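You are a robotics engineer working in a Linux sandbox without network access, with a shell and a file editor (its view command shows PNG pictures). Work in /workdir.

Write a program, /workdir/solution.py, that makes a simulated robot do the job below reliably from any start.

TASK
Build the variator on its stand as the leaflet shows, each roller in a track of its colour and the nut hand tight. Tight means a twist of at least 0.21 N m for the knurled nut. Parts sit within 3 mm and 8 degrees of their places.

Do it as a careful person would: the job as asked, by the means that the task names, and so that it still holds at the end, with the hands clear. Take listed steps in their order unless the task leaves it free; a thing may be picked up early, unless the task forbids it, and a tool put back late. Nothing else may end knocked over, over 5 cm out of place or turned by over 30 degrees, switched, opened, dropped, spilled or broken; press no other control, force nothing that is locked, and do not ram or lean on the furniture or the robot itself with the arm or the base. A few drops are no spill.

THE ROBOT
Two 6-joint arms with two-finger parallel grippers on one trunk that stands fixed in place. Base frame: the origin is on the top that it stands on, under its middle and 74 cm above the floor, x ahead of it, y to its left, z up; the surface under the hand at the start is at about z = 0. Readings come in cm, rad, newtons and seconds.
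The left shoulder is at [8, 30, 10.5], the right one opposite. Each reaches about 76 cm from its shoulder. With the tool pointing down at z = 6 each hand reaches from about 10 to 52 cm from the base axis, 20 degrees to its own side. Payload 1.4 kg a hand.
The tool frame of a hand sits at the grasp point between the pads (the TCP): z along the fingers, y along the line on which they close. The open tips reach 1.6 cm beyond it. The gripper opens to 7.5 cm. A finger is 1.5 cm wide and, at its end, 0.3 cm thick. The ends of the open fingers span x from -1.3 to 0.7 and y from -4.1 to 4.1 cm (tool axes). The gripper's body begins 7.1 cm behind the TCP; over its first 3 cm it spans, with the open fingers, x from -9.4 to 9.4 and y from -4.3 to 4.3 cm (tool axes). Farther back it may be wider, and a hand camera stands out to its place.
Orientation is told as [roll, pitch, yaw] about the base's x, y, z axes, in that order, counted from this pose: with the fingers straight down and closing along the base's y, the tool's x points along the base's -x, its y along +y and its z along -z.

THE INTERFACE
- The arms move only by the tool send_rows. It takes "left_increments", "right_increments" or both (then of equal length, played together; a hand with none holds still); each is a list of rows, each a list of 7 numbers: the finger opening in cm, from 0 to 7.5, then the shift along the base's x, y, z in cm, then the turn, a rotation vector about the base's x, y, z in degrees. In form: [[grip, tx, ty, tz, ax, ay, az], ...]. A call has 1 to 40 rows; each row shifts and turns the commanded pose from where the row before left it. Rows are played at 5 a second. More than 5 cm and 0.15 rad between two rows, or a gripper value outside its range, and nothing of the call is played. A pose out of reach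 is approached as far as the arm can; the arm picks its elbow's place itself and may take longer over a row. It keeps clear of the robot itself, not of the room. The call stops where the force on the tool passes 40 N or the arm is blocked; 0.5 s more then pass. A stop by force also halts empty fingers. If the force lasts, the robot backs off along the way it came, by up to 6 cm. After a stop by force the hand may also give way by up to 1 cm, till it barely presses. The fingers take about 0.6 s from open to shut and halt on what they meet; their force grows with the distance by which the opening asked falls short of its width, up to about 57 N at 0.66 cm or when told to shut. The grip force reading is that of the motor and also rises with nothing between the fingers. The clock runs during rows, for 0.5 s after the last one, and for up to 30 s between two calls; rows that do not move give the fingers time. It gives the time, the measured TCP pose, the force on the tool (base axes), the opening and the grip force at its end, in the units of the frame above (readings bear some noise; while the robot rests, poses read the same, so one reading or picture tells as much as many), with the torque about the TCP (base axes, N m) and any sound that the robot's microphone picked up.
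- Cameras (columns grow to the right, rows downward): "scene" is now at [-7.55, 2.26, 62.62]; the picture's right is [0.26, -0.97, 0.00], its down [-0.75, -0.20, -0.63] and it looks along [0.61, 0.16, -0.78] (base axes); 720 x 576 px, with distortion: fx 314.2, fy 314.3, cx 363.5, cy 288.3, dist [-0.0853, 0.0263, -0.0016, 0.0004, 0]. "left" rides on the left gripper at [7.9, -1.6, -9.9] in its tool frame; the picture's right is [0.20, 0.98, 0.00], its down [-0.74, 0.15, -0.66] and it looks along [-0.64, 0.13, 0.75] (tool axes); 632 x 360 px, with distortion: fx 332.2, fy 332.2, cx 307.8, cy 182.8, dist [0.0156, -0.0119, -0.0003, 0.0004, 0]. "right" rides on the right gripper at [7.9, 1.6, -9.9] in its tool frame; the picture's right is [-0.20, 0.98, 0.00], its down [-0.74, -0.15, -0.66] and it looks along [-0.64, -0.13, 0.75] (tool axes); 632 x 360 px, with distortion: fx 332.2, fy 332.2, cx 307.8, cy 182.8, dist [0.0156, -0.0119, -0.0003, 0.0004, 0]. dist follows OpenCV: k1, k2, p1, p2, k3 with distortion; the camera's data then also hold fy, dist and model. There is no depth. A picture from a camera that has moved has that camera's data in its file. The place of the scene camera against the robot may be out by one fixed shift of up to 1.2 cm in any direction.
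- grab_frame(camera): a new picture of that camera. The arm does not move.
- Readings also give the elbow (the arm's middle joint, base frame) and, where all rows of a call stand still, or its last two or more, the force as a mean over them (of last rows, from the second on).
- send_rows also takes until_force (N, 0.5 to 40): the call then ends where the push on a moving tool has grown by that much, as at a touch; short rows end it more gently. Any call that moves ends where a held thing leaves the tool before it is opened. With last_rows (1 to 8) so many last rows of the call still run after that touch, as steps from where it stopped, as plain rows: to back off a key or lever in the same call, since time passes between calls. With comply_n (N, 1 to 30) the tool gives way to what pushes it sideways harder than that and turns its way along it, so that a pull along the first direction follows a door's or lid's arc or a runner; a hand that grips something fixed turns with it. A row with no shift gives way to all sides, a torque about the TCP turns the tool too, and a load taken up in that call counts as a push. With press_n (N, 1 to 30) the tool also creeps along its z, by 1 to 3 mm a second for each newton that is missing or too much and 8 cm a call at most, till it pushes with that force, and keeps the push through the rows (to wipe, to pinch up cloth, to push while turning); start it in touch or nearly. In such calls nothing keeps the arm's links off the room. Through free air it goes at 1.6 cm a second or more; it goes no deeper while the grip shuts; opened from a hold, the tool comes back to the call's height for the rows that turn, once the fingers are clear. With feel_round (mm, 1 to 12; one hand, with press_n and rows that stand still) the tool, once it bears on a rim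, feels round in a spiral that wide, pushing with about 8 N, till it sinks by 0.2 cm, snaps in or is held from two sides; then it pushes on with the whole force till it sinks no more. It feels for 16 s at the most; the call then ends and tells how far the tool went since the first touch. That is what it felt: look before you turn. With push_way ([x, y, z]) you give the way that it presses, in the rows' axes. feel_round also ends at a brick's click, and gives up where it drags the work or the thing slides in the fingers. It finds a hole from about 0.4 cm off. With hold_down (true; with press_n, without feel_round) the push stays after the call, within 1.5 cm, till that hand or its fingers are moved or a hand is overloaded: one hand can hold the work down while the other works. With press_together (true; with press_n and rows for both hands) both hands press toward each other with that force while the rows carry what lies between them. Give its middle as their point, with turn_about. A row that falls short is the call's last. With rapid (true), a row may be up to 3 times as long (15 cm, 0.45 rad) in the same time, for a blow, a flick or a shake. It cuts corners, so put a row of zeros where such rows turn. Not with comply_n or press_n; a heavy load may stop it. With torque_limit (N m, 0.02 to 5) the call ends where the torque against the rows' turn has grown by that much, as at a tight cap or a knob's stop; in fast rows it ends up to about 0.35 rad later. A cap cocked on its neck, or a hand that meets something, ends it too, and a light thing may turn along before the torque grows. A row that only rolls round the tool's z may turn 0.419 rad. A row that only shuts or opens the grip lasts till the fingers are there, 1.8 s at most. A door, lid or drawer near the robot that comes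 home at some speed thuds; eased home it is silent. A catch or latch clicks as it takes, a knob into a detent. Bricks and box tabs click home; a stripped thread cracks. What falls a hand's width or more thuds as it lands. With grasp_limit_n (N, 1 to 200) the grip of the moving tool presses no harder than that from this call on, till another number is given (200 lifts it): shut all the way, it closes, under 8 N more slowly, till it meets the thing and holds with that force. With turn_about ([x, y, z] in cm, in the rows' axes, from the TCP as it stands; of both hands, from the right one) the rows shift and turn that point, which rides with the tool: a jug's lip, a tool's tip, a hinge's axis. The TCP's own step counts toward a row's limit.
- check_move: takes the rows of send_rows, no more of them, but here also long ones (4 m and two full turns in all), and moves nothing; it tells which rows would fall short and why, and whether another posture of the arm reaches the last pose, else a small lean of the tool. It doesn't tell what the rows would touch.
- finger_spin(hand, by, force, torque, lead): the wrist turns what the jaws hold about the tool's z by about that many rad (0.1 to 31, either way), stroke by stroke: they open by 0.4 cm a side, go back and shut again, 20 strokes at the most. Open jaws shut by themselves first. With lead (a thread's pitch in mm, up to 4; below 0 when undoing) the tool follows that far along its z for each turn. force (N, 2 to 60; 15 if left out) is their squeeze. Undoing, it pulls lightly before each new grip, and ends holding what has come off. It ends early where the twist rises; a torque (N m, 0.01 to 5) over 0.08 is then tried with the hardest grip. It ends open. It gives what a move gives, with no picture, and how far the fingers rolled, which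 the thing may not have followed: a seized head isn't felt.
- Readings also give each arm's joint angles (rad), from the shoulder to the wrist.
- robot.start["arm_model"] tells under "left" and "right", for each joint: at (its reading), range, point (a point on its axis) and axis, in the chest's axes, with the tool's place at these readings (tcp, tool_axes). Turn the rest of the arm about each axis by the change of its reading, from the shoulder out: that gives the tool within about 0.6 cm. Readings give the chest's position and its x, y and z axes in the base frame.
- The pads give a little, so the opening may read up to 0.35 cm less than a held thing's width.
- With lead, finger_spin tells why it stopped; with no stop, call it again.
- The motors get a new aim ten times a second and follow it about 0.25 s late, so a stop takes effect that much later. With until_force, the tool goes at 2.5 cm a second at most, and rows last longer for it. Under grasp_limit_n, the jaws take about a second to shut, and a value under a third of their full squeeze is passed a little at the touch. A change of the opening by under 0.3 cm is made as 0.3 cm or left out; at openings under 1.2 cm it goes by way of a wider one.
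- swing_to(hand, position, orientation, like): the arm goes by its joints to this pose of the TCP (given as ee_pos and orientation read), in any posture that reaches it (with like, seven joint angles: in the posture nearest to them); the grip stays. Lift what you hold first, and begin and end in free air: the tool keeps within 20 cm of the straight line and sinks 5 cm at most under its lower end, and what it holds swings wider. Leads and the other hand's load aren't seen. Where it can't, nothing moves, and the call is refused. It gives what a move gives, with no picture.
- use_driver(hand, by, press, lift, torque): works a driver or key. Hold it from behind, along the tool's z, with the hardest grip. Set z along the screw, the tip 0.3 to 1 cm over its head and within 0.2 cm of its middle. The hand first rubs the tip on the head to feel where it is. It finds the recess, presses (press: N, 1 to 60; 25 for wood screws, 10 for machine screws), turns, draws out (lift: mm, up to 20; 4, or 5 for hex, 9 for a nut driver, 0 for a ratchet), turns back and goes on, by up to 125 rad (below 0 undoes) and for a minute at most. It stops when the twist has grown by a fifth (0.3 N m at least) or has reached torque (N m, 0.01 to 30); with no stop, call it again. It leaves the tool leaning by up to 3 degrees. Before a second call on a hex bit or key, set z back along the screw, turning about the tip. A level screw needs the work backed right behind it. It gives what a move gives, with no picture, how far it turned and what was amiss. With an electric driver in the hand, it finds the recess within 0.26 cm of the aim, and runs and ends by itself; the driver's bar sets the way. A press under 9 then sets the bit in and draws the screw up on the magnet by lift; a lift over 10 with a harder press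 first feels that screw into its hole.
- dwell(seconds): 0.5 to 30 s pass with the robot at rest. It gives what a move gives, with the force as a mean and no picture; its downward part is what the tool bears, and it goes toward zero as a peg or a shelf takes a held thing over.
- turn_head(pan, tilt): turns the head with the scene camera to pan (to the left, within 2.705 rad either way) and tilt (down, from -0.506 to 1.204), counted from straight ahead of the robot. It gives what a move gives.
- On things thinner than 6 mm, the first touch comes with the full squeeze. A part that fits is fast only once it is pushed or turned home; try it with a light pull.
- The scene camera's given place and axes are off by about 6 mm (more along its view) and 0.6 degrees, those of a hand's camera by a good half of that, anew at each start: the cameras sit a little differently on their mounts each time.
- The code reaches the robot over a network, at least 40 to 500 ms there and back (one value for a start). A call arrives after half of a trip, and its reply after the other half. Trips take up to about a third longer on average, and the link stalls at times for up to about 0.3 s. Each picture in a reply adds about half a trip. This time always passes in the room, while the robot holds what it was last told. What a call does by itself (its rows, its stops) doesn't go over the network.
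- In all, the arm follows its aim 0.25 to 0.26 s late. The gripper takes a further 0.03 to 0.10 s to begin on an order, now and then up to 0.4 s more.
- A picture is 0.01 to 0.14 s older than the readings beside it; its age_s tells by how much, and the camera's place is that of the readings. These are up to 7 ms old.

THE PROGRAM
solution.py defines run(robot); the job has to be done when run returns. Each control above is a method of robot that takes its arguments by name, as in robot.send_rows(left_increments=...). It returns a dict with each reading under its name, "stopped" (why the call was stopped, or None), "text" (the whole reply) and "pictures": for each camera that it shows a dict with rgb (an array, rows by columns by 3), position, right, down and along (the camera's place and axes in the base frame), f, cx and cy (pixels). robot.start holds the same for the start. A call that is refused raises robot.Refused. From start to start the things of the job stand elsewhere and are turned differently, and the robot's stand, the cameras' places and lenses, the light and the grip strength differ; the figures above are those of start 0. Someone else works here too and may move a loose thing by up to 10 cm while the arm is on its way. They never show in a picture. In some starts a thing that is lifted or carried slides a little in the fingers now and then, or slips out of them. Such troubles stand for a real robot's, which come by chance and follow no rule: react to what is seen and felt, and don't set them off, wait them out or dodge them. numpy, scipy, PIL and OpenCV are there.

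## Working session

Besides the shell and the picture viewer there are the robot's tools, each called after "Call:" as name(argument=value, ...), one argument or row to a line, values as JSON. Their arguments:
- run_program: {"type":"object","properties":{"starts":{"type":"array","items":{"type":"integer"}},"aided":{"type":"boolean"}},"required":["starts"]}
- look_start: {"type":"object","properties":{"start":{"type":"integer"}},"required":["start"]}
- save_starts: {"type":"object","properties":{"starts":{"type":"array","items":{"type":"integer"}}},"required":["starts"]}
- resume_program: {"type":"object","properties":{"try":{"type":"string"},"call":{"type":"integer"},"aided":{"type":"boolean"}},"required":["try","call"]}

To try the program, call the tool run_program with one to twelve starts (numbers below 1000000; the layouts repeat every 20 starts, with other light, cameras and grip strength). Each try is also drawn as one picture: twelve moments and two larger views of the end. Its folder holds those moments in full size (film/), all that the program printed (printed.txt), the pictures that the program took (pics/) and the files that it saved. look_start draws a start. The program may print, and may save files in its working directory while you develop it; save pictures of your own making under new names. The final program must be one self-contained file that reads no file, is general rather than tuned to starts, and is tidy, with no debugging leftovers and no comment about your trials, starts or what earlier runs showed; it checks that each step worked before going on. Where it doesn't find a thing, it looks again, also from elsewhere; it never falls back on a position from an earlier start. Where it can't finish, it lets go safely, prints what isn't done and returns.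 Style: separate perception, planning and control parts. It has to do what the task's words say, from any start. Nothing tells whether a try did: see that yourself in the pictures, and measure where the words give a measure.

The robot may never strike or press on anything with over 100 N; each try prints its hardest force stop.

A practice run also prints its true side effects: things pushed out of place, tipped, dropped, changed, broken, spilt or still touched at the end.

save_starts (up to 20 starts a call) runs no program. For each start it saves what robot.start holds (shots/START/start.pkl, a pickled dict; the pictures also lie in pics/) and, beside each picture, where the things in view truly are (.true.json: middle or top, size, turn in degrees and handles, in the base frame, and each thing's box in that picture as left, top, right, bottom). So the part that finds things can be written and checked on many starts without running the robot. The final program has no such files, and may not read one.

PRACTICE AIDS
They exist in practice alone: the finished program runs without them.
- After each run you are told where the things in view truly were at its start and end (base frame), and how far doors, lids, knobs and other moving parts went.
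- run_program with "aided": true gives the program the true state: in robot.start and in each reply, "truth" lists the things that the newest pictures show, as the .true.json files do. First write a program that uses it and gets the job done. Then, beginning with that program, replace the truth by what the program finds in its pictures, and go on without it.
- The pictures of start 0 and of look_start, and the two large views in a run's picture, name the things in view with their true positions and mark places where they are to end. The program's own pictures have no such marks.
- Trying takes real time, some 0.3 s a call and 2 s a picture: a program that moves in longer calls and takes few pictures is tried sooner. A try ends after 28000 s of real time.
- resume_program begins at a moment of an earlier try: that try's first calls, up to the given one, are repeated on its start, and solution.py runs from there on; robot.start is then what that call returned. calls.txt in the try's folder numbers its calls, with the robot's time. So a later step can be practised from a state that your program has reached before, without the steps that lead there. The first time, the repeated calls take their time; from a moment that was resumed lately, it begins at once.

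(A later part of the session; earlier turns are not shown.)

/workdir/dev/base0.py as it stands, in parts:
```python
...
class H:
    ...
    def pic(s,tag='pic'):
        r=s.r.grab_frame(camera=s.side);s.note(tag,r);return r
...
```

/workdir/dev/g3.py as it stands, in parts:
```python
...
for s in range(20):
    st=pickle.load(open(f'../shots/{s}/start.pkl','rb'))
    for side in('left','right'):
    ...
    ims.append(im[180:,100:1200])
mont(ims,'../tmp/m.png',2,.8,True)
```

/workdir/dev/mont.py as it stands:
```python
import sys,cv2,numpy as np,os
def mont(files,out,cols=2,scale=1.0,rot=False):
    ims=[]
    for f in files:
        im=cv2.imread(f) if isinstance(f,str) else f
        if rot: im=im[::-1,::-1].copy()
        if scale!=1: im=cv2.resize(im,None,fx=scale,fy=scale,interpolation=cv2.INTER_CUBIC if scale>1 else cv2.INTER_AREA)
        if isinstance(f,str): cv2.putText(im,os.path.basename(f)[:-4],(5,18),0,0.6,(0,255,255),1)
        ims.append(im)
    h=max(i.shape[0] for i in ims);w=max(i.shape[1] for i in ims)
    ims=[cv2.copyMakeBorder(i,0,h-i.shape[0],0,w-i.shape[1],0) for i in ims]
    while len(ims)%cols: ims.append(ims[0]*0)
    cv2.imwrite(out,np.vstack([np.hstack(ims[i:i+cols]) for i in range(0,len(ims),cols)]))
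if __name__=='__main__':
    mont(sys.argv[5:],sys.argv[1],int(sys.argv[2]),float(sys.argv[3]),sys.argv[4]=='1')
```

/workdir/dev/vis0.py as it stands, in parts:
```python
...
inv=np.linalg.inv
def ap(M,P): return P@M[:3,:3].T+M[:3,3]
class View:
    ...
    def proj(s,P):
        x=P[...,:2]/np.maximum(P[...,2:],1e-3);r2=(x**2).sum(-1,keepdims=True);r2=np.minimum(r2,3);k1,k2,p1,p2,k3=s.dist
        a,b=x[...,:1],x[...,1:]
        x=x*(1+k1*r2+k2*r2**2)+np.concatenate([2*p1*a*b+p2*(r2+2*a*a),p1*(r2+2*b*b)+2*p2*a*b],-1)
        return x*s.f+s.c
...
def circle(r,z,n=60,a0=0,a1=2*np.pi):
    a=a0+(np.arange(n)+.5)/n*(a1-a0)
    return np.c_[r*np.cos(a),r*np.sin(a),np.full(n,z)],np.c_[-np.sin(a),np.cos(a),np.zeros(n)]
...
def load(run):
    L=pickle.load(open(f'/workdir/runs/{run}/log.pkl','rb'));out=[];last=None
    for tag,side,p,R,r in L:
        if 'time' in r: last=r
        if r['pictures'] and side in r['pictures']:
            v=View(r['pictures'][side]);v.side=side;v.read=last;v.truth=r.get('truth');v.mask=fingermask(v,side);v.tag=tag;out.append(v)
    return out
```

View /workdir/tmp/m.png

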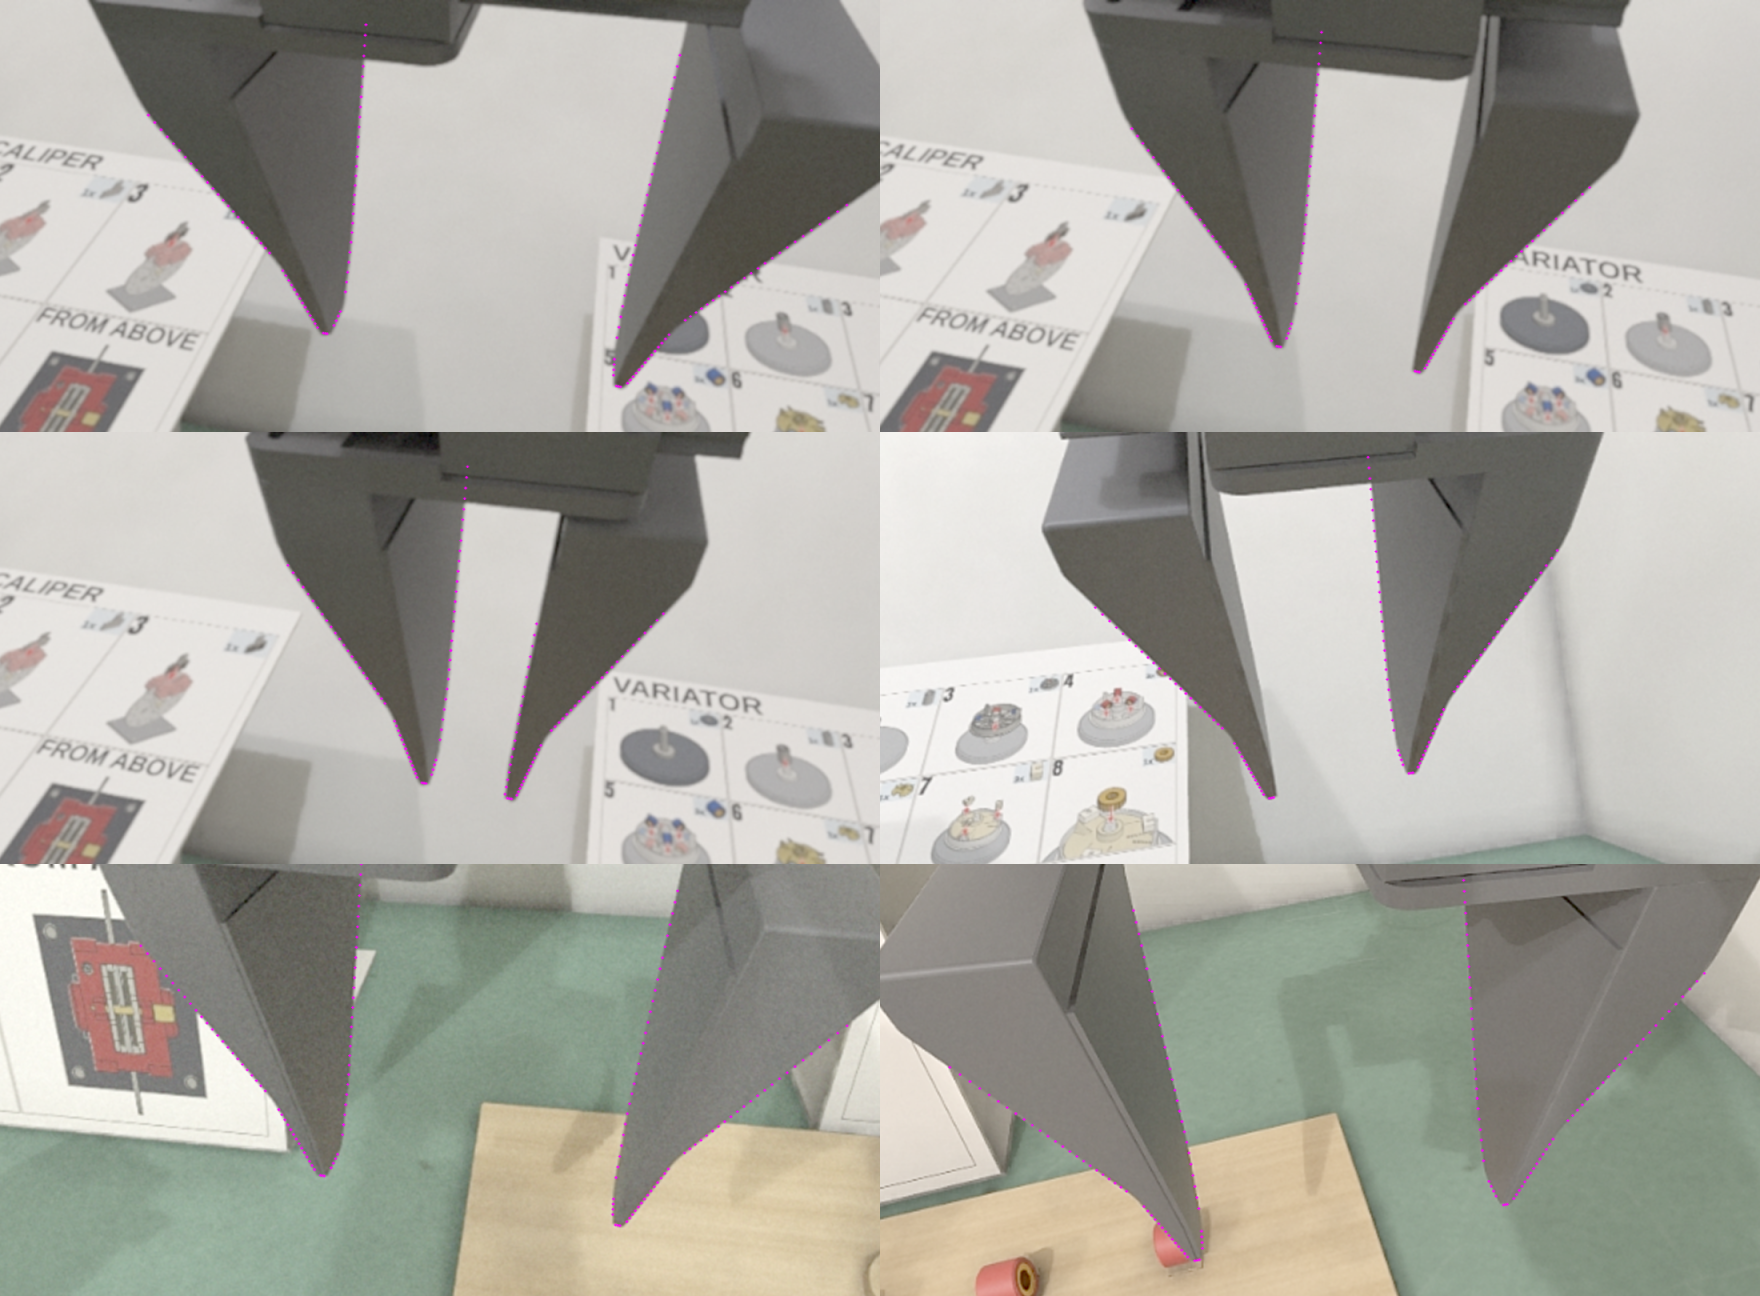

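```bash
cd /workdir/dev && python k2.py | grep fk-read; python - <<'E'
import pickle,json,glob,numpy as np
L=pickle.load(open('/workdir/runs/005_start15/log.pkl','rb'))
r=[x[4] for x in L if 'time' in x[4]][10]
print({k:v for k,v in r.items() if k not in('text','truth')});print(r['text'])
p=[x[4] for x in L if x[4]['pictures']][3]
print({k:v for k,v in list(p['pictures'].values())[0].items() if k!='rgb'})
for s in range(20):
    th={}
    for f in glob.glob(f'/workdir/shots/{s}/pics/*.true.json'):
        for t in json.load(open(f))['things']: th[(t['name'],tuple(t['centre']))]=t
    if s==0:
        seen=set()
        for t in th.values():
            if t['name'] not in seen: print(t);seen.add(t['name'])
    print(s,[(t['centre'],t['size'],t.get('yaw')) for t in th.values() if t['name']=='leaflet'],'far',max((t['centre'] for t in th.values() if t['name'] in('red roller','blue roller','slide piece','knurled nut')),key=lambda c:c[0]),[t['centre'] for t in th.values() if t['name'] in('pulley face','variator stand')])
E
```

```text
fk-read [0.03 0.02 0.03] [-0.01 -0.02  0.01] mount [  7.88  -1.68 -10.07] [0.07 0.05 0.02]
fk-read [0.03 0.02 0.02] [-0.   -0.02  0.02] mount [ 7.88  1.65 -9.93] [0.03 0.03 0.01]
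{'stopped': None, 'time': 31.8, 'left_ee_pos': [30.66, 8.61, 15.29], 'left_orientation': [0.246, -0.096, -1.695], 'left_ft_force': [0.2, 0.3, -0.6], 'left_torque': [-0.01, -0.03, 0.0], 'left_grip_width': 7.5, 'left_finger_force': 0.0, 'left_joint angles': [0.862, 0.087, 0.0, 1.639, 1.171, 1.667, -0.833], 'left_elbow': [8.79, 26.71, 36.79], 'right_ee_pos': [39.79, -29.7, 12.07], 'right_orientation': [0.002, 0.028, 0.0], 'right_ft_force': [0.2, 0.0, -0.2], 'right_torque': [0.02, 0.05, -0.02], 'right_grip_width': 7.5, 'right_finger_force': 0.0, 'right_joint angles': [0.007, 0.461, 0.0, 1.279, 1.431, 1.567, 0.007], 'right_elbow': [19.71, -29.88, 34.18], "left joints allow a turn about the tool's z of": [1.222, -3.142], 'chest position': [-0.0, -0.02, 10.51], 'chest axes': [[1.0, 0.0, 0.0], [0.0, 1.0, 0.0], [0.0, 0.0, 1.0]], 'head pan, tilt': [0.206, 0.887], 'pictures': {}}
time: 31.8
left_ee_pos: [30.66, 8.61, 15.29]
left_orientation: [0.246, -0.096, -1.695]
left_ft_force: [0.2, 0.3, -0.6]
left_torque: [-0.01, -0.03, 0.0]
left_grip_width: 7.5
left_finger_force: 0.0
left_joint angles: [0.862, 0.087, 0.0, 1.639, 1.171, 1.667, -0.833]
left_elbow: [8.79, 26.71, 36.79]
right_ee_pos: [39.79, -29.7, 12.07]
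right_orientation: [0.002, 0.028, 0.0]
right_ft_force: [0.2, 0.0, -0.2]
right_torque: [0.02, 0.05, -0.02]
right_grip_width: 7.5
right_finger_force: 0.0
right_joint angles: [0.007, 0.461, 0.0, 1.279, 1.431, 1.567, 0.007]
right_elbow: [19.71, -29.88, 34.18]
left joints allow a turn about the tool's z of: [1.222, -3.142]
chest position: [-0.0, -0.02, 10.51]
chest axes: [[1.0, 0.0, 0.0], [0.0, 1.0, 0.0], [0.0, 0.0, 1.0]]
head pan, tilt: [0.206, 0.887]
{'position': array([37.41, 16.03, 22.79]), 'right': array([ 0.9589, -0.2145,  0.1853]), 'down': array([-0.2754, -0.5496,  0.7888]), 'along': array([-0.0673, -0.8075, -0.5861]), 'f': 332.2, 'cx': 307.8, 'cy': 182.8, 'fy': 332.2, 'dist': array([ 0.0156, -0.0119, -0.0003,  0.0004,  0.    ]), 'model': 'radial', 'age_s': 0.036}
{'name': 'variator stand', 'centre': [25.8, 12.2, 4.6], 'size': [15.0, 15.0, 9.2], 'yaw': -86.0, 'tilt': 0, 'foot_top_z': [0.0, 9.3]}
{'name': 'steel bush', 'centre': [24.3, 33.2, 2.9], 'size': [2.4, 2.4, 4.0], 'yaw': -179.0, 'tilt': 0, 'foot_top_z': [0.9, 4.9]}
{'name': 'pulley face', 'centre': [35.7, 33.9, 3.9], 'size': [11.2, 11.2, 4.9], 'yaw': -90.0, 'tilt': 0, 'foot_top_z': [1.4, 6.3], 'box': [297, -3, 532, 135]}
{'name': 'ramp plate', 'centre': [14.7, 42.6, 2.2], 'size': [9.3, 9.3, 2.6], 'yaw': 30.0, 'tilt': 0, 'foot_top_z': [0.9, 3.5]}
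{'name': 'red roller', 'centre': [39.5, -6.9, 1.9], 'size': [2.0, 2.0, 1.5], 'yaw': -2.0, 'tilt': 90, 'foot_top_z': [0.9, 2.9]}
{'name': 'blue roller', 'centre': [32.5, -6.6, 1.9], 'size': [2.0, 2.0, 1.5], 'yaw': -2.0, 'tilt': 90, 'foot_top_z': [0.9, 2.9]}
{'name': 'slide piece', 'centre': [21.7, -2.1, 1.7], 'size': [1.2, 1.9, 1.5], 'yaw': 19.0, 'tilt': 0, 'foot_top_z': [0.9, 2.4]}
{'name': 'knurled nut', 'centre': [21.0, -18.2, 1.7], 'size': [3.2, 3.2, 1.5], 'yaw': -92.0, 'tilt': 0, 'foot_top_z': [0.9, 2.4]}
{'name': 'pulley parts board', 'centre': [29.2, 38.4, 1.8], 'size': [28.0, 31.0, 3.6], 'yaw': -90.0, 'tilt': 0, 'foot_top_z': [0.0, 3.6], 'box': [223, -2, 636, 191]}
{'name': 'roller parts board', 'centre': [29.6, -15.0, 0.8], 'size': [28.0, 31.0, 1.5], 'yaw': -92.0, 'tilt': 0, 'foot_top_z': [0.0, 1.5]}
0 [] far [39.5, -6.9, 1.9] [[25.8, 12.2, 4.6], [35.7, 33.9, 3.9]]
1 [] far [45.5, -24.0, 1.9] [[27.6, -7.2, 4.6], [43.6, 5.7, 3.5]]
2 [] far [45.5, -9.0, 1.9] [[26.3, 6.7, 4.6], [37.0, 27.1, 3.5]]
3 [] far [40.5, -4.0, 1.9] [[24.9, 12.0, 4.6], [37.5, 32.0, 3.9]]
4 [] far [52.7, -27.5, 0.8] [[28.5, 7.0, 4.6], [39.9, 24.4, 3.6]]
5 [] far [40.5, -4.0, 1.9] [[22.5, 11.5, 4.6], [38.7, 10.0, 2.5]]
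6 [] far [45.5, -9.0, 1.9] [[28.5, 7.0, 4.6], [39.1, 22.3, 3.5]]
7 [] far [45.5, -9.0, 1.9] [[31.0, 7.0, 4.6], [42.2, 27.7, 3.9]]
8 [] far [45.5, -19.0, 1.9] [[27.4, -4.3, 4.6], [44.1, -5.8, 2.5]]
9 [] far [45.5, -4.0, 1.9] [[30.0, 11.7, 4.6], [40.5, 31.7, 3.9]]
10 [] far [50.5, -28.5, 1.7] [[33.6, 7.0, 4.6], [41.7, 27.8, 3.9]]
11 [] far [40.5, -24.0, 1.9] [[21.8, -9.0, 4.6], [38.0, -2.4, 2.5]]
12 [] far [45.5, -9.0, 1.9] [[26.7, 7.1, 4.6], [41.1, 28.7, 3.9]]
13 [] far [45.5, -19.0, 1.9] [[30.1, -2.9, 4.6], [42.1, 17.5, 3.9]]
14 [] far [45.5, -19.0, 1.9] [[29.4, -3.8, 4.6], [37.2, 18.2, 3.5]]
15 [] far [44.7, -18.0, 1.9] [[27.5, 2.8, 4.6], [43.8, 10.4, 2.9]]
16 [] far [43.1, -32.8, 1.7] [[23.5, -8.0, 4.6], [38.8, 5.0, 3.4]]
17 [] far [45.5, -9.0, 1.9] [[26.3, 7.1, 4.6], [41.9, 27.7, 3.9]]
18 [] far [45.5, -9.0, 1.9] [[32.7, 6.7, 4.6], [41.4, 27.2, 3.9]]
19 [] far [45.1, -20.9, 1.9] [[27.1, -2.7, 4.6], [43.7, 8.9, 3.4]]
```

```bash
cd /workdir/dev && python - <<'E'
import pickle,numpy as np,cv2
from vis0 import *
from mont import mont
ims=[]
for s in range(20):
    st=pickle.load(open(f'../shots/{s}/start.pkl','rb'));v=View(st['pictures']['scene'])
    xs=np.arange(66,0,-.25);ys=np.arange(60,-45,-.25)
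    P=np.dstack([np.repeat(xs[:,None],len(ys),1),np.repeat(ys[None],len(xs),0),np.ones((len(xs),len(ys)))])
    uv=v.proj(ap(inv(v.pose),P)).astype(np.float32)
    im=cv2.remap(v.rgb[...,::-1].copy(),uv[...,0],uv[...,1],cv2.INTER_LINEAR)
    for x in (50,): cv2.line(im,(0,(66-x)*4),(420,(66-x)*4),(0,255,255),1)
    cv2.putText(im,str(s),(5,18),0,.6,(0,0,255),2);ims.append(im)
mont(ims,'../tmp/m.png',4)
E
```

```text
(no output)
```

View /workdir/tmp/m.png

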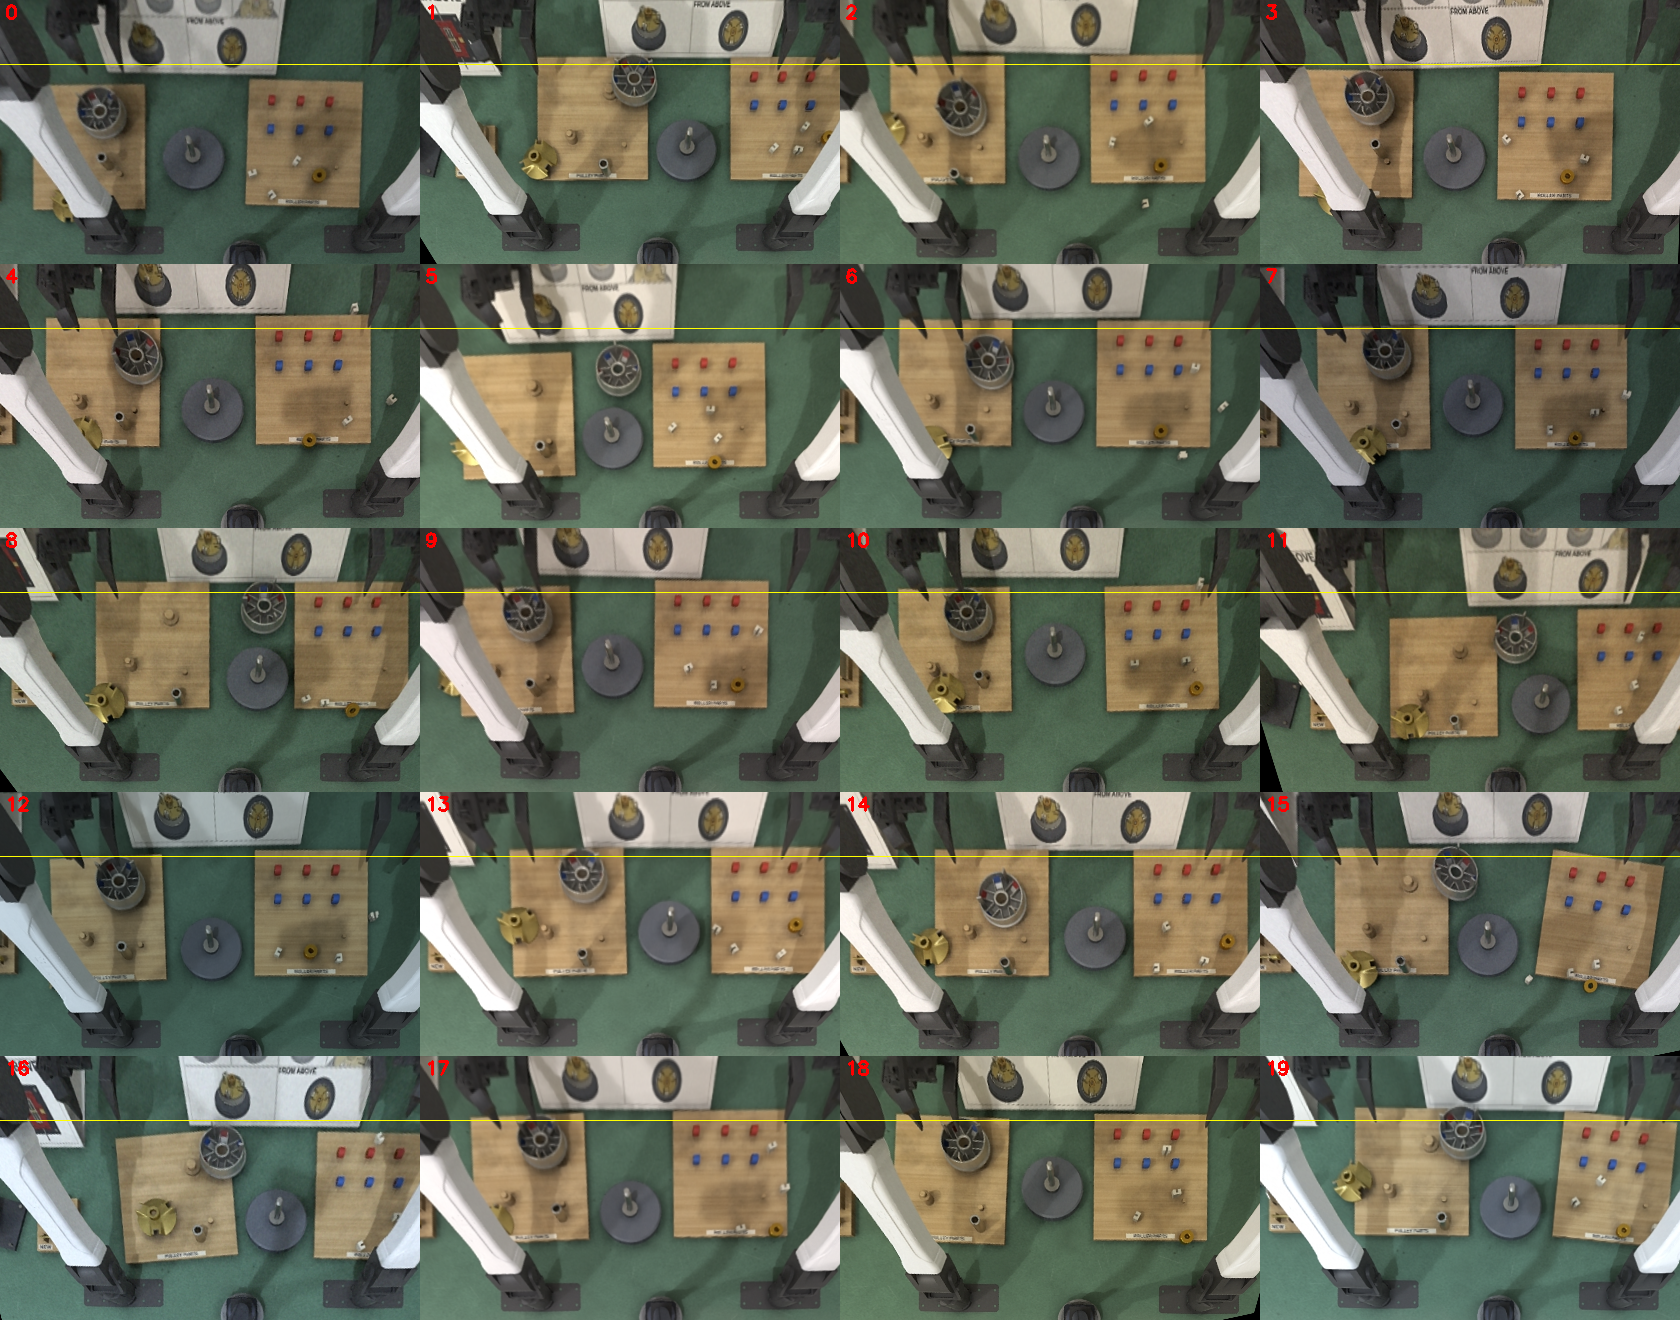

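```bash
mkdir -p /workdir/dev/src && cd /workdir/dev/src && cat > a_geometry.py <<'E'
"""Builds the variator on its stand in the order of the leaflet.

Lengths are in cm, angles in rad. A pose is a 4 x 4 matrix. The file has five parts:
geometry, the shapes of the things, perception, planning and control; the job itself is last.
"""
from dataclasses import dataclass, field
from itertools import product

import cv2
import numpy as np
from numpy import pi, radians
from numpy.linalg import inv, norm
from scipy.optimize import least_squares
from scipy.spatial import ConvexHull
from scipy.spatial.transform import Rotation

SIDES = ("left", "right")


class Trouble(Exception):
    """A step cannot be finished."""


# ======================================================================================
# Geometry
# ======================================================================================

UP = np.array([0.0, 0.0, 1.0])


def pose_of(turn=np.eye(3), at=(0, 0, 0)):
    pose = np.eye(4)
    pose[:3, :3], pose[:3, 3] = turn, at
    return pose


def shift(*at):
    return pose_of(at=np.hstack(at))


def turn(*vector):
    return pose_of(Rotation.from_rotvec(np.hstack(vector)).as_matrix())


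def spin(angle):
    return turn(0, 0, angle)


def apply(pose, points):
    return np.asarray(points) @ pose[:3, :3].T + pose[:3, 3]


def moved(pose, step, about=(0, 0, 0)):
    """The pose shifted by step[:3] and turned by step[3:] about its own point `about`."""
    pivot = apply(pose, about)
    return shift(pivot + step[:3]) @ turn(step[3:]) @ shift(-pivot) @ pose


def step_between(start, end, about=(0, 0, 0)):
    """The step for which moved(start, step, about) is `end`."""
    rotation = Rotation.from_matrix(end[:3, :3] @ start[:3, :3].T).as_rotvec()
    return np.r_[apply(end, about) - apply(start, about), rotation]


def heading(vector):
    return np.arctan2(vector[1], vector[0])


def wrap(angle, period=2 * pi):
    return (angle + period / 2) % period - period / 2


def tilt_of(pose):
    return np.arccos(np.clip(pose[2, 2], -1, 1))


def angles(count, period=2 * pi):
    return np.arange(count) * period / count


def grid(reach, step, axes=np.eye(3)[:2]):
    """Shifts that cover a disc in the plane of the two axes."""
    line = np.arange(-round(reach / step), round(reach / step) + 1) * step
    flat = np.array(list(product(line, line)))
    return flat[norm(flat, axis=1) <= reach + step / 2] @ axes
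E
cat > b_shapes.py <<'E'


# ======================================================================================
# Shapes of the parts and of the gripper
# ======================================================================================

SKIN = 0.03  # solids are this much smaller than their edges, which so stay in sight


def arc(radius, z, spacing, start=0.0, end=2 * pi):
    """Points and tangents along a level arc."""
    count = max(2, round(radius * (end - start) / spacing))
    a = start + (np.arange(count) + 0.5) / count * (end - start)
    return np.c_[radius * np.cos(a), radius * np.sin(a), z + 0 * a, -np.sin(a), np.cos(a), 0 * a]


def chain(corners, spacing):
    """Points and tangents along straight edges."""
    rows = []
    corners = np.array(corners, float)
    for a, b in zip(corners, corners[1:]):
        count = max(1, round(norm(b - a) / spacing))
        rows += [np.r_[a + (k + 0.5) / count * (b - a), (b - a) / norm(b - a)] for k in range(count)]
    return np.array(rows)


def mirrored(*edges):
    edges = np.vstack(edges)
    return np.vstack([edges, edges * [1, -1, 1, 1, -1, 1]])


def repeated(edges, count, start=0.0):
    turns = [spin(start + a) for a in angles(count)]
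    return np.vstack([np.c_[apply(t, edges[:, :3]), apply(t, edges[:, 3:])] for t in turns])


def sector(points, count, start=0.0):
    """Distance along and beside the nearest of `count` spokes."""
    x, y = points[..., 0], points[..., 1]
    a = wrap(np.arctan2(y, x) - start, 2 * pi / count)
    radius = np.hypot(x, y)
    return radius * np.cos(a), np.abs(radius * np.sin(a))


def within(values, low, high):
    return (values > low + SKIN) & (values < high - SKIN)


def tube(points, inner, outer, bottom, top):
    radius = np.hypot(points[..., 0], points[..., 1])
    return within(radius, inner, outer) & within(points[..., 2], bottom, top)


class Shape:
    """A part as sharp edges, round walls (radius, bottom, top) and a test for its inside."""

    def __init__(self, edges, walls, solid):
        self.edges, self.walls, self.solid = np.vstack(edges), walls, solid
        points = self.edges[:, :3]
        self.middle = np.array([0, 0, (points[:, 2].min() + points[:, 2].max()) / 2])
        self.radius = norm(points - self.middle, axis=1).max()

    def outline(self, eye):
        """The edges together with the outlines of the round walls as seen from `eye`."""
        rows = [self.edges]
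        for (radius, bottom, top), side in product(self.walls, (1, -1)):
            a = heading(eye) + side * np.arccos(min(radius / (norm(eye[:2]) + 1e-9), 1))
            x, y = radius * np.cos(a), radius * np.sin(a)
            rows.append(chain([(x, y, bottom), (x, y, top)], 0.2))
        return np.vstack(rows)

    def hides(self, points, eye):
        """Which of the points lie behind this shape."""
        ways = eye - points
        ways /= norm(ways, axis=1)[:, None]
        nearest = np.einsum("ij,ij->i", self.middle - points, ways)
        half = self.radius ** 2 - norm(self.middle - points, axis=1) ** 2 + nearest ** 2
        met = np.flatnonzero(half > 0)
        first = np.maximum(nearest[met] - np.sqrt(half[met]), 0.15)
        along = first[:, None] + np.arange(0, 2 * self.radius, 0.09)
        hidden = np.zeros(len(points), bool)
        hidden[met] = self.solid(points[met, None] + along[..., None] * ways[met, None]).any(1)
        return hidden


def stand_shape():
    def solid(p):
        return (tube(p, -1, 7.5, 0, 1.7) | tube(p, -1, 7.1, 0, 2.14) | tube(p, -1, 1.83, 0, 3.0)
                | tube(p, -1, 0.72, 0, 8.2) | tube(p, -1, 0.58, 0, 9.15))
    edges = [arc(7.5, 1.7, 0.55), arc(7.1, 2.14, 0.55), arc(1.83, 3.0, 0.25), arc(0.49, 9.25, 0.15)]
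    return Shape(edges, [(0.72, 3.1, 8.0), (0.61, 8.4, 9.1)], solid)


def bush_shape():
    edges = [arc(1.14, 4.0, 0.2), arc(0.78, 3.95, 0.2), arc(1.19, 0.03, 0.2)]
    return Shape(edges, [(1.2, 0.1, 3.9)], lambda p: tube(p, 0.78, 1.19, 0, 3.95))


def pulley_shape():
    """Ribs at 0, 120 and 240 degrees; tracks at 30 degrees and every 60 from there."""
    def solid(p):
        along, beside = sector(p, 3)
        out, across = sector(p, 6, pi / 6)
        return (tube(p, 1.2, 5.62, 0.6, 1.04) | tube(p, 4.89, 5.2, 0.6, 3.44) | tube(p, 1.2, 1.7, 0, 2.76)
                | within(along, 4.05, 5.11) & within(beside, -1, 0.19) & within(p[..., 2], 1, 4.9)
                | within(out, 1.6, 4.9) & within(across, 0.8, 1.04) & within(p[..., 2], 1, 2.21))
    rib = mirrored(chain([(4.05, 0.19, 3.5), (4.05, 0.19, 4.9), (5.11, 0.19, 4.9), (5.11, 0.19, 3.5)], 0.28))
    track = mirrored(chain([(2.1, 0.8, 2.21), (4.6, 0.8, 2.21)], 0.4),
                     chain([(2.1, 1.04, 2.21), (4.6, 1.04, 2.21)], 0.4),
                     chain([(4.12, 0, 1.66), (4.12, 0.75, 1.66)], 0.4),
                     chain([(4.87, 0, 2.43), (4.87, 0.75, 2.43)], 0.4))
    edges = [arc(5.64, 1.04, 0.6), arc(5.2, 3.44, 0.45), arc(4.89, 3.44, 0.45), arc(1.7, 2.76, 0.3),
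             arc(1.2, 2.76, 0.3), repeated(rib, 3), repeated(track, 6, pi / 6)]
    return Shape(edges, [], solid)


def plate_shape():
    """Notches at 0, 120 and 240 degrees, each in a level land between the sloping ramps."""
    def solid(p):
        along, beside = sector(p, 3)
        ramp = np.interp(np.hypot(along, beside), [1.8, 4.65], [1.6, 0.34])
        top = np.maximum(ramp, 1.6 - 2.2 * np.maximum(beside - 1.05, 0))
        notch = (along > 3.44) & (beside < 0.7)
        return tube(p, 0.735, 1.38, 1.4, 2.6) | tube(p, 0.735, 4.58, top - 0.35, top) & ~notch
    notch = mirrored(chain([(3.48, 0, 1.61), (3.48, 0.66, 1.61), (4.55, 0.66, 1.61)], 0.17))
    rim = arc(4.65, 0.34, 0.25, 0.42, 2 * pi / 3 - 0.42)
    edges = [arc(1.38, 2.6, 0.22), arc(0.735, 2.55, 0.18), arc(1.38, 1.61, 0.28),
             repeated(notch, 3), repeated(rim, 3)]
    return Shape(edges, [(1.38, 1.75, 2.55)], solid)


def roller_shape():
    """Its axis is y, and its origin its middle."""
    edges = [arc(r, z, 0.2) for r in (0.95, 0.73, 0.436) for z in (-0.75, 0.75)]
    return Shape(edges, [(1.0, -0.65, 0.65)], lambda p: tube(p, -1, 0.97, -0.75, 0.75))


def slide_shape():
    """A head on a narrower stem; the slot opens toward +x."""
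    def solid(p):
        x, y, z = p[..., 0], np.abs(p[..., 1]), p[..., 2]
        body = within(y, -1, 0.64) & within(z, 0, 1.5) | within(y, -1, 0.95) & within(z, 0.62, 1.5)
        return within(x, -0.6, 0.6) & body & ~((y < 0.232 + SKIN) & (x > -0.175 - SKIN))
    edges = [chain([(-0.6, 0, z), (-0.6, y, z), (0.6, y, z), (0.6, 0.232, z), (-0.175, 0.232, z),
                    (-0.175, 0, z)], 0.18) for y, z in ((0.95, 1.5), (0.64, 0))]
    edges += [chain([(x, 0.95, 1.5), (x, 0.95, 0.62), (x, 0.64, 0.62), (x, 0.64, 0)], 0.18) for x in (-0.6, 0.6)]
    edges += [chain([(-0.6, 0.95, 0.62), (0.6, 0.95, 0.62)], 0.18), chain([(0.6, 0.232, 0), (0.6, 0.232, 1.5)], 0.18)]
    return Shape([mirrored(*edges)], [], solid)


def nut_shape():
    edges = [arc(1.55, 1.5, 0.22), arc(0.63, 1.47, 0.16), arc(1.57, 0.3, 0.22)]
    return Shape(edges, [(1.6, 0.4, 1.4)], lambda p: tube(p, 0.63, 1.57, 0.3, 1.47))


STAND, BUSH, PULLEY, PLATE = stand_shape(), bush_shape(), pulley_shape(), plate_shape()
ROLLER, SLIDE, NUT = roller_shape(), slide_shape(), nut_shape()

FINGERTIP = np.array([0, 0, 1.55])
FINGER_BACK = [(0.55, 0.01, 1.5), (0.55, 0.28, 1.5), (0.56, 0.75, -1.2), (0.56, 2.38, -5.08)]
FINGER_BLADE = [(0.55, 0.01, 1.5), (-0.58, 0.03, 1.55), (-1.83, 0.03, 0.12), (-3.23, 0.13, -1.4), (-5.2, 0.26, -3.6)]
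# Sections through a finger: z, the far x (the near one is 0.58), the inner and the outer y.
FINGER_SECTIONS = [(1.55, -0.6, 0, 0.28), (-1.2, -3.1, 0.1, 0.75), (-5.1, -6.7, 0.3, 2.4), (-7.1, -8.6, 0.3, 2.7)]
PALM = np.array(list(product((-9.4, 9.4), (-4.4, 4.4), (-7.1, -16))), float)


class Gripper:
    """The fingers at one opening and the body behind them, as convex pieces in the tool frame."""

    def __init__(self, opening):
        self.opening = opening
        rings = [np.array([(x, y + opening / 2, z) for x in (far, 0.58) for y in (inner, outer)])
                 for z, far, inner, outer in FINGER_SECTIONS]
        pieces = [np.vstack(pair) * [1, side, 1] for pair in zip(rings, rings[1:]) for side in (1, -1)] + [PALM]
        self.corners = np.vstack(pieces)
        self.faces = [np.unique(ConvexHull(p).equations.round(4), axis=0) for p in pieces]

    def clearance(self, points):
        """Roughly the least distance to the points; below 0 where one is inside."""
        return min(((points @ f[:, :3].T + f[:, 3]).max(1).min(initial=9) for f in self.faces))

    def hides(self, points, eye, margin=0.06):
        hidden = np.zeros(len(points), bool)
        ways = eye - points
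        points = points + 0.25 * ways / norm(ways, axis=1)[:, None]
        for faces in self.faces[:-1]:
            here = points @ faces[:, :3].T + faces[:, 3] - margin
            there = faces[:, :3] @ eye + faces[:, 3] - margin
            cut = here / (here - there + 1e-12)
            enter = np.where(here > 0, np.where(there > 0, 2, cut), 0).max(1)
            hidden |= enter < np.where(there > 0, cut, 1).min(1)
        return hidden

    def outline(self, eye):
        rows = []
        for side in (1, -1):
            edges = [chain(FINGER_BACK[:2], 0.09), chain(FINGER_BACK[1:], 0.2)]
            if self.opening / 2 - side * eye[1] > 0.6:
                edges.append(chain(FINGER_BLADE, 0.28))
            rows.append((np.vstack(edges) + [0, self.opening / 2, 0, 0, 0, 0]) * [1, side, 1, 1, side, 1])
        return np.vstack(rows)
E
cat > c_fitting.py <<'E'


# ======================================================================================
# Perception: fitting a shape to the edges in pictures
# ======================================================================================

WAYS = 8  # edge directions that the coarse search tells apart


class Picture:
    """An undistorted picture with its camera's pose and what stands in the way of the view."""

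    def __init__(self, data):
        self.focal = np.array([data["f"], data.get("fy", data["f"])], float)
        self.centre = np.array([data["cx"], data["cy"]], float)
        lens = np.array([[self.focal[0], 0, self.centre[0]], [0, self.focal[1], self.centre[1]], [0, 0, 1]])
        self.rgb = cv2.undistort(np.ascontiguousarray(data["rgb"]), lens, np.array(data.get("dist", [0] * 5), float))
        axes = Rotation.from_matrix(np.c_[data["right"], data["down"], data["along"]]).as_matrix()
        self.pose = pose_of(axes, data["position"])
        self.screens = []  # (shape, pose) of the things that may hide a part
        log = np.log(cv2.GaussianBlur(self.rgb.astype(np.float32), (0, 0), 0.6) + 20)
        red, green, blue = cv2.split(log)
        channels = cv2.merge([log.mean(2), 2 * (red - green), 0.75 * (red + green) - 1.5 * blue])
        self.slopes = [cv2.Scharr(channels, -1, *way, scale=1 / 32) for way in ((1, 0), (0, 1))]

    def project(self, points):
        local = apply(inv(self.pose), points)
        return local[..., :2] / np.maximum(local[..., 2:], 0.1) * self.focal + self.centre

    def shows(self, pixels, border=3):
        size = np.array(self.rgb.shape[1::-1])
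        return ((pixels >= border) & (pixels < size - 1 - border)).all(-1)

    def on_level(self, pixels, height):
        """Where the rays through the pixels meet the level plane at this height."""
        flat = (np.asarray(pixels) - self.centre) / self.focal
        rays = np.concatenate([flat, np.ones_like(flat[..., :1])], -1) @ self.pose[:3, :3].T
        return self.pose[:3, 3] + rays * (height - self.pose[2, 3]) / np.minimum(rays[..., 2:], -1e-3)

    def sample(self, image, pixels):
        pixels = np.asarray(pixels, np.float32)
        return cv2.remap(image, pixels[..., 0], pixels[..., 1], cv2.INTER_LINEAR)

    @staticmethod
    def _contrast(slopes, normals):
        across = ((slopes[0] * normals[..., :1] + slopes[1] * normals[..., 1:]) ** 2).sum(-1)
        strength = np.sqrt(across) * (across / ((slopes[0] ** 2 + slopes[1] ** 2).sum(-1) + 1e-9)) ** 2
        return strength / (strength + 0.04)

    def contrast(self, pixels, normals):
        """From 0 to 1: how clear an edge with this normal is at these pixels."""
        return self._contrast([self.sample(s, pixels) for s in self.slopes], normals)

    def contrast_maps(self, slack):
        """For each edge direction, the best contrast within `slack` pixels, less what is usual there."""
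        disc = cv2.getStructuringElement(cv2.MORPH_ELLIPSE, (2 * slack + 1,) * 2)
        maps = [cv2.dilate(self._contrast(self.slopes, np.float32([np.cos(a), np.sin(a)])), disc)
                for a in angles(WAYS, pi)]
        return np.array([m - 0.5 * cv2.GaussianBlur(m, (0, 0), 4 * slack + 2) for m in maps])

    def edges_of(self, shape, pose):
        """The shape's edge points that are in sight, with their pixels and normals."""
        eye = self.pose[:3, 3]
        edges = shape.outline(apply(inv(pose), eye))
        points = apply(pose, edges[:, :3])
        pixels = self.project(points)
        ways = self.project(apply(pose, edges[:, :3] + 0.01 * edges[:, 3:])) - pixels
        keep = np.flatnonzero(self.shows(pixels))
        for screen, place in self.screens + [(shape, pose)] * isinstance(shape, Shape):
            keep = keep[~screen.hides(apply(inv(place), points[keep]), apply(inv(place), eye))]
        normals = np.c_[-ways[:, 1], ways[:, 0]] / (norm(ways, axis=1)[:, None] + 1e-12)
        return points[keep], pixels[keep], normals[keep]

    def match(self, pixels, normals, window):
        """The distance to the likeliest edge along each normal, and that edge's contrast."""
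        offsets = np.arange(-window, window + 0.01, 0.2)
        profile = self.contrast(pixels[:, None] + offsets[:, None] * normals[:, None], normals[:, None])
        peaks = np.zeros_like(profile)
        peaks[:, 1:-1] = (profile[:, 1:-1] >= profile[:, :-2]) & (profile[:, 1:-1] > profile[:, 2:])
        best = (profile * peaks * np.exp(-(offsets / window) ** 2)).argmax(1)
        return offsets[best], (profile * peaks)[np.arange(len(best)), best]


@dataclass
class Fit:
    pose: np.ndarray
    score: float


def spread(across, height, tilt, yaw, axes=np.eye(3)):
    """Weights for a step away from an expected pose, given how far it may be off (cm, degrees)."""
    return spread_by_axis([across, across, height], [tilt, tilt, yaw], axes)


def spread_by_axis(shifts, turns, axes):
    root = np.diag(1 / np.r_[shifts, radians(turns)]) @ np.kron(np.eye(2), axes.T)
    return root.T @ root


def support(pictures, shape, pose):
    """From 0 to 1: how well the pictures bear out the shape at this pose."""
    total, count = 0.0, 8
    for picture in pictures:
        _, pixels, normals = picture.edges_of(shape, pose)
        if len(pixels):
            distance, contrast = picture.match(pixels, normals, 2)
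            total, count = total + (contrast * np.exp(-(distance / 1.3) ** 2)).sum(), count + len(pixels)
    return total / count


def refine(pictures, shape, pose, weights, expected=None, windows=(4, 3, 2, 2)):
    """Moves the shape till its edges lie on those of the pictures; `weights` tie it to `expected`."""
    expected = pose if expected is None else expected
    middle = getattr(shape, "middle", np.zeros(3))
    for window in windows:
        rows = []
        for picture in pictures:
            points, pixels, normals = picture.edges_of(shape, pose)
            if len(points):
                local = apply(inv(picture.pose), points)
                slope = normals * picture.focal / local[:, 2:]
                slope = np.c_[slope, -(slope * local[:, :2]).sum(1) / local[:, 2]] @ picture.pose[:3, :3].T
                rows.append(np.c_[slope, np.cross(points - apply(pose, middle), slope),
                                  np.c_[picture.match(pixels, normals, window)]])
        if not rows:
            return Fit(pose, 0.0)
        rows = np.vstack(rows)
        jacobian, distance, contrast = rows[:, :6], rows[:, 6], rows[:, 7]
        pull, step = weights @ step_between(pose, expected, middle), np.zeros(6)
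        for _ in range(5):
            trust = contrast / (1 + ((distance - jacobian @ step) * 4 / window) ** 2)
            step = np.linalg.solve(jacobian.T * trust @ jacobian + weights, jacobian.T @ (trust * distance) + pull)
        pose = moved(pose, step, middle)
    return Fit(pose, support(pictures, shape, pose))


def search(pictures, shape, guesses, shifts, step, weights, keep=6):
    """Tries each guess at each shift (`step` cm apart), refines the best and returns them, best first."""
    picture = pictures[-1]
    scale = picture.focal[0] / norm(guesses[0][:3, 3] - picture.pose[:3, 3])
    slack = max(1, round(0.5 * step * scale))
    maps = picture.contrast_maps(slack)
    maps[:, [0, -1]] = maps[:, :, [0, -1]] = 0
    last = np.array(picture.rgb.shape[1::-1]) - 1
    local_shifts = np.float32(shifts @ picture.pose[:3, :3])
    found = []
    for guess in guesses:
        points, _, normals = picture.edges_of(shape, guess)
        if len(points) < 8:
            continue
        every = len(points) // 160 + 1
        local = np.float32(apply(inv(picture.pose), points[::every])) + local_shifts[:, None]
        u, v = (np.clip(local[..., k] / local[..., 2] * np.float32(picture.focal[k]) + np.float32(picture.centre[k] + 0.5),
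                        0, last[k]).astype(np.int32) for k in (0, 1))
        way = np.round(heading(normals[::every].T) / pi * WAYS).astype(int) % WAYS
        scores = maps[way, v, u].sum(1) / (len(way) + 8)
        found.append(Fit(shift(shifts[scores.argmax()]) @ guess, scores.max()))
    found.sort(key=lambda fit: -fit.score)
    windows = (2 * slack + 2, slack + 2, 3, 2, 2)
    fits = [refine(pictures, shape, fit.pose, weights, windows=windows) for fit in found[:keep]]
    return sorted(fits, key=lambda fit: -fit.score) or [Fit(guesses[0], 0.0)]
E
cd .. && cat > lib.py <<'E'
import glob,pickle,os,time
for _f in sorted(glob.glob('/workdir/dev/src/*.py')): exec(compile(open(_f).read(),_f,'exec'))
from mont import mont
np.set_printoptions(precision=2,suppress=True,linewidth=200)
def overlay(pic,items,scale=3,pad=14,gamma=.8,crop=True,text=''):
    im=cv2.resize((255*(pic.rgb[...,::-1]/255.)**gamma).astype(np.uint8),None,fx=scale,fy=scale,interpolation=cv2.INTER_CUBIC);al=[]
    for (shape,pose),c in zip(items,[(255,0,255),(0,255,0),(255,255,0),(0,255,255)]*4):
        uv=pic.edges_of(shape,pose)[1];al.append(uv)
        for p in uv: cv2.circle(im,tuple(int(x) for x in np.round(((p+.5)*scale-.5)*16)),int(6*scale),c,-1,cv2.LINE_AA,4)
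    al=np.vstack(al) if al else []
    if crop and len(al):
        lo=(np.maximum(al.min(0)-pad,0)*scale).astype(int);hi=((al.max(0)+pad)*scale).astype(int);im=im[lo[1]:hi[1],lo[0]:hi[0]]
    im=im[::-1,::-1].copy();cv2.putText(im,text,(3,14),0,.5,(0,255,255),1,cv2.LINE_AA)
    return im
def fitto(im,w,h):
    s=min(w/im.shape[1],h/im.shape[0]);return cv2.resize(im,None,fx=s,fy=s,interpolation=cv2.INTER_AREA)
E
cat > t1.py <<'E'
from lib import *
DOWN=pose_of(np.diag([-1.,1,-1]))
def rp(r,s): return pose_of(Rotation.from_euler('xyz',r[s+'_orientation']).as_matrix(),r[s+'_ee_pos'])@DOWN
def mountfit(pics,gs):
    g=Gripper(gs);sh=np.vstack([grid(0.9,0.1,pics[-1].pose[:3,:2].T)+d*pics[-1].pose[:3,2] for d in np.arange(-1.2,1.3,.3)])
    return search(pics,g,[np.eye(4)],sh,0.1,spread(.4,.4,.2,.2))[0]
if __name__=='__main__':
  for s in range(20):
    st=pickle.load(open(f'../shots/{s}/start.pkl','rb'));o=[]
    for side in SIDES:
        p=Picture(st['pictures'][side]);p.pose=inv(rp(st,side))@p.pose;f=mountfit([p],7.5)
        d=step_between(np.eye(4),inv(p.pose)@inv(f.pose)@p.pose);o+=[d[:3],np.degrees(d[3:]),round(f.score,2)]
    print(s,*o)
E
time python t1.py
```

```text
0 [ 0.01 -0.19  0.07] [ 0.03  0.01 -0.01] 0.7 [ 0.1  -0.12 -0.31] [-0.05  0.05  0.11] 0.69
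1 [-0.04 -0.58 -0.11] [ 0.05 -0.04  0.11] 0.7 [-0.12 -0.08  0.14] [ 0.1  -0.05  0.06] 0.72
2 [ 0.05 -0.11 -0.4 ] [ 0.09 -0.03 -0.31] 0.7 [ 0.28 -0.02 -0.06] [0.12 0.08 0.1 ] 0.71
3 [-0.56 -0.1  -0.43] [ 0.05 -0.09 -0.14] 0.72 [-0.12  0.31 -0.08] [-0.01  0.06 -0.02] 0.71
4 [-0.03 -0.06 -0.46] [-0.05  0.06  0.05] 0.64 [-0.02 -0.19 -0.68] [-0.08  0.06  0.08] 0.7
5 [ 0.1  -0.13  0.21] [-0.08  0.04  0.08] 0.71 [0.11 0.27 0.53] [ 0.05  0.02 -0.01] 0.73
6 [0.1  0.06 0.47] [-0.03  0.03  0.15] 0.72 [0.13 0.28 0.42] [0.05 0.03 0.08] 0.72
7 [ 0.08 -0.17 -0.68] [0.08 0.03 0.07] 0.72 [0.17 0.02 0.66] [ 0.02 -0.02 -0.15] 0.72
8 [-0.24 -0.5  -0.1 ] [-0.07  0.02  0.15] 0.75 [-0.05  0.1  -0.11] [-0.  -0.   0.3] 0.74
9 [ 0.19  0.37 -0.18] [-0.04 -0.06  0.08] 0.71 [-0.19  0.54 -0.67] [0.06 0.12 0.26] 0.68
10 [0.38 0.04 0.46] [-0.16  0.02 -0.1 ] 0.71 [ 0.25 -0.01  0.05] [-0.03  0.05 -0.03] 0.69
11 [0.13 0.   0.89] [ 0.04 -0.09 -0.17] 0.7 [-0.15  0.12 -0.31] [ 0.07  0.02 -0.08] 0.67
12 [-0.08 -0.35 -0.3 ] [-0.03  0.16  0.35] 0.69 [0.02 0.62 0.5 ] [-0.2   0.01 -0.08] 0.69
13 [-0.54 -0.14  0.5 ] [-0.05 -0.04  0.06] 0.73 [-0.12 -0.26  0.24] [ 0.04 -0.1   0.03] 0.73
14 [ 0.27 -0.62  0.13] [-0.11  0.04 -0.09] 0.73 [-0.15  0.41 -0.17] [-0.1   0.05  0.24] 0.74
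15 [ 0.14  0.18 -0.15] [ 0.1  -0.01 -0.15] 0.71 [-0.27 -0.02 -0.22] [-0.09  0.    0.01] 0.72
16 [-0.06 -0.04  0.32] [ 0.04 -0.11 -0.14] 0.72 [-0.3   0.19 -0.6 ] [ 0.01 -0.01  0.06] 0.7
17 [-0.01 -0.36  1.04] [-0.04  0.   -0.02] 0.68 [-0.04 -0.05 -0.11] [ 0.06 -0.01 -0.01] 0.71
18 [-0.21  0.3   0.36] [ 0.09 -0.03 -0.16] 0.67 [-0.09  0.24 -0.02] [0.06 0.07 0.14] 0.72
19 [-0.21 -0.42  0.32] [-0.22  0.01  0.15] 0.73 [-0.32  0.54 -0.95] [-0.06 -0.12 -0.26] 0.74
real	0m6.636s
user	0m6.606s
sys	0m0.262s
```

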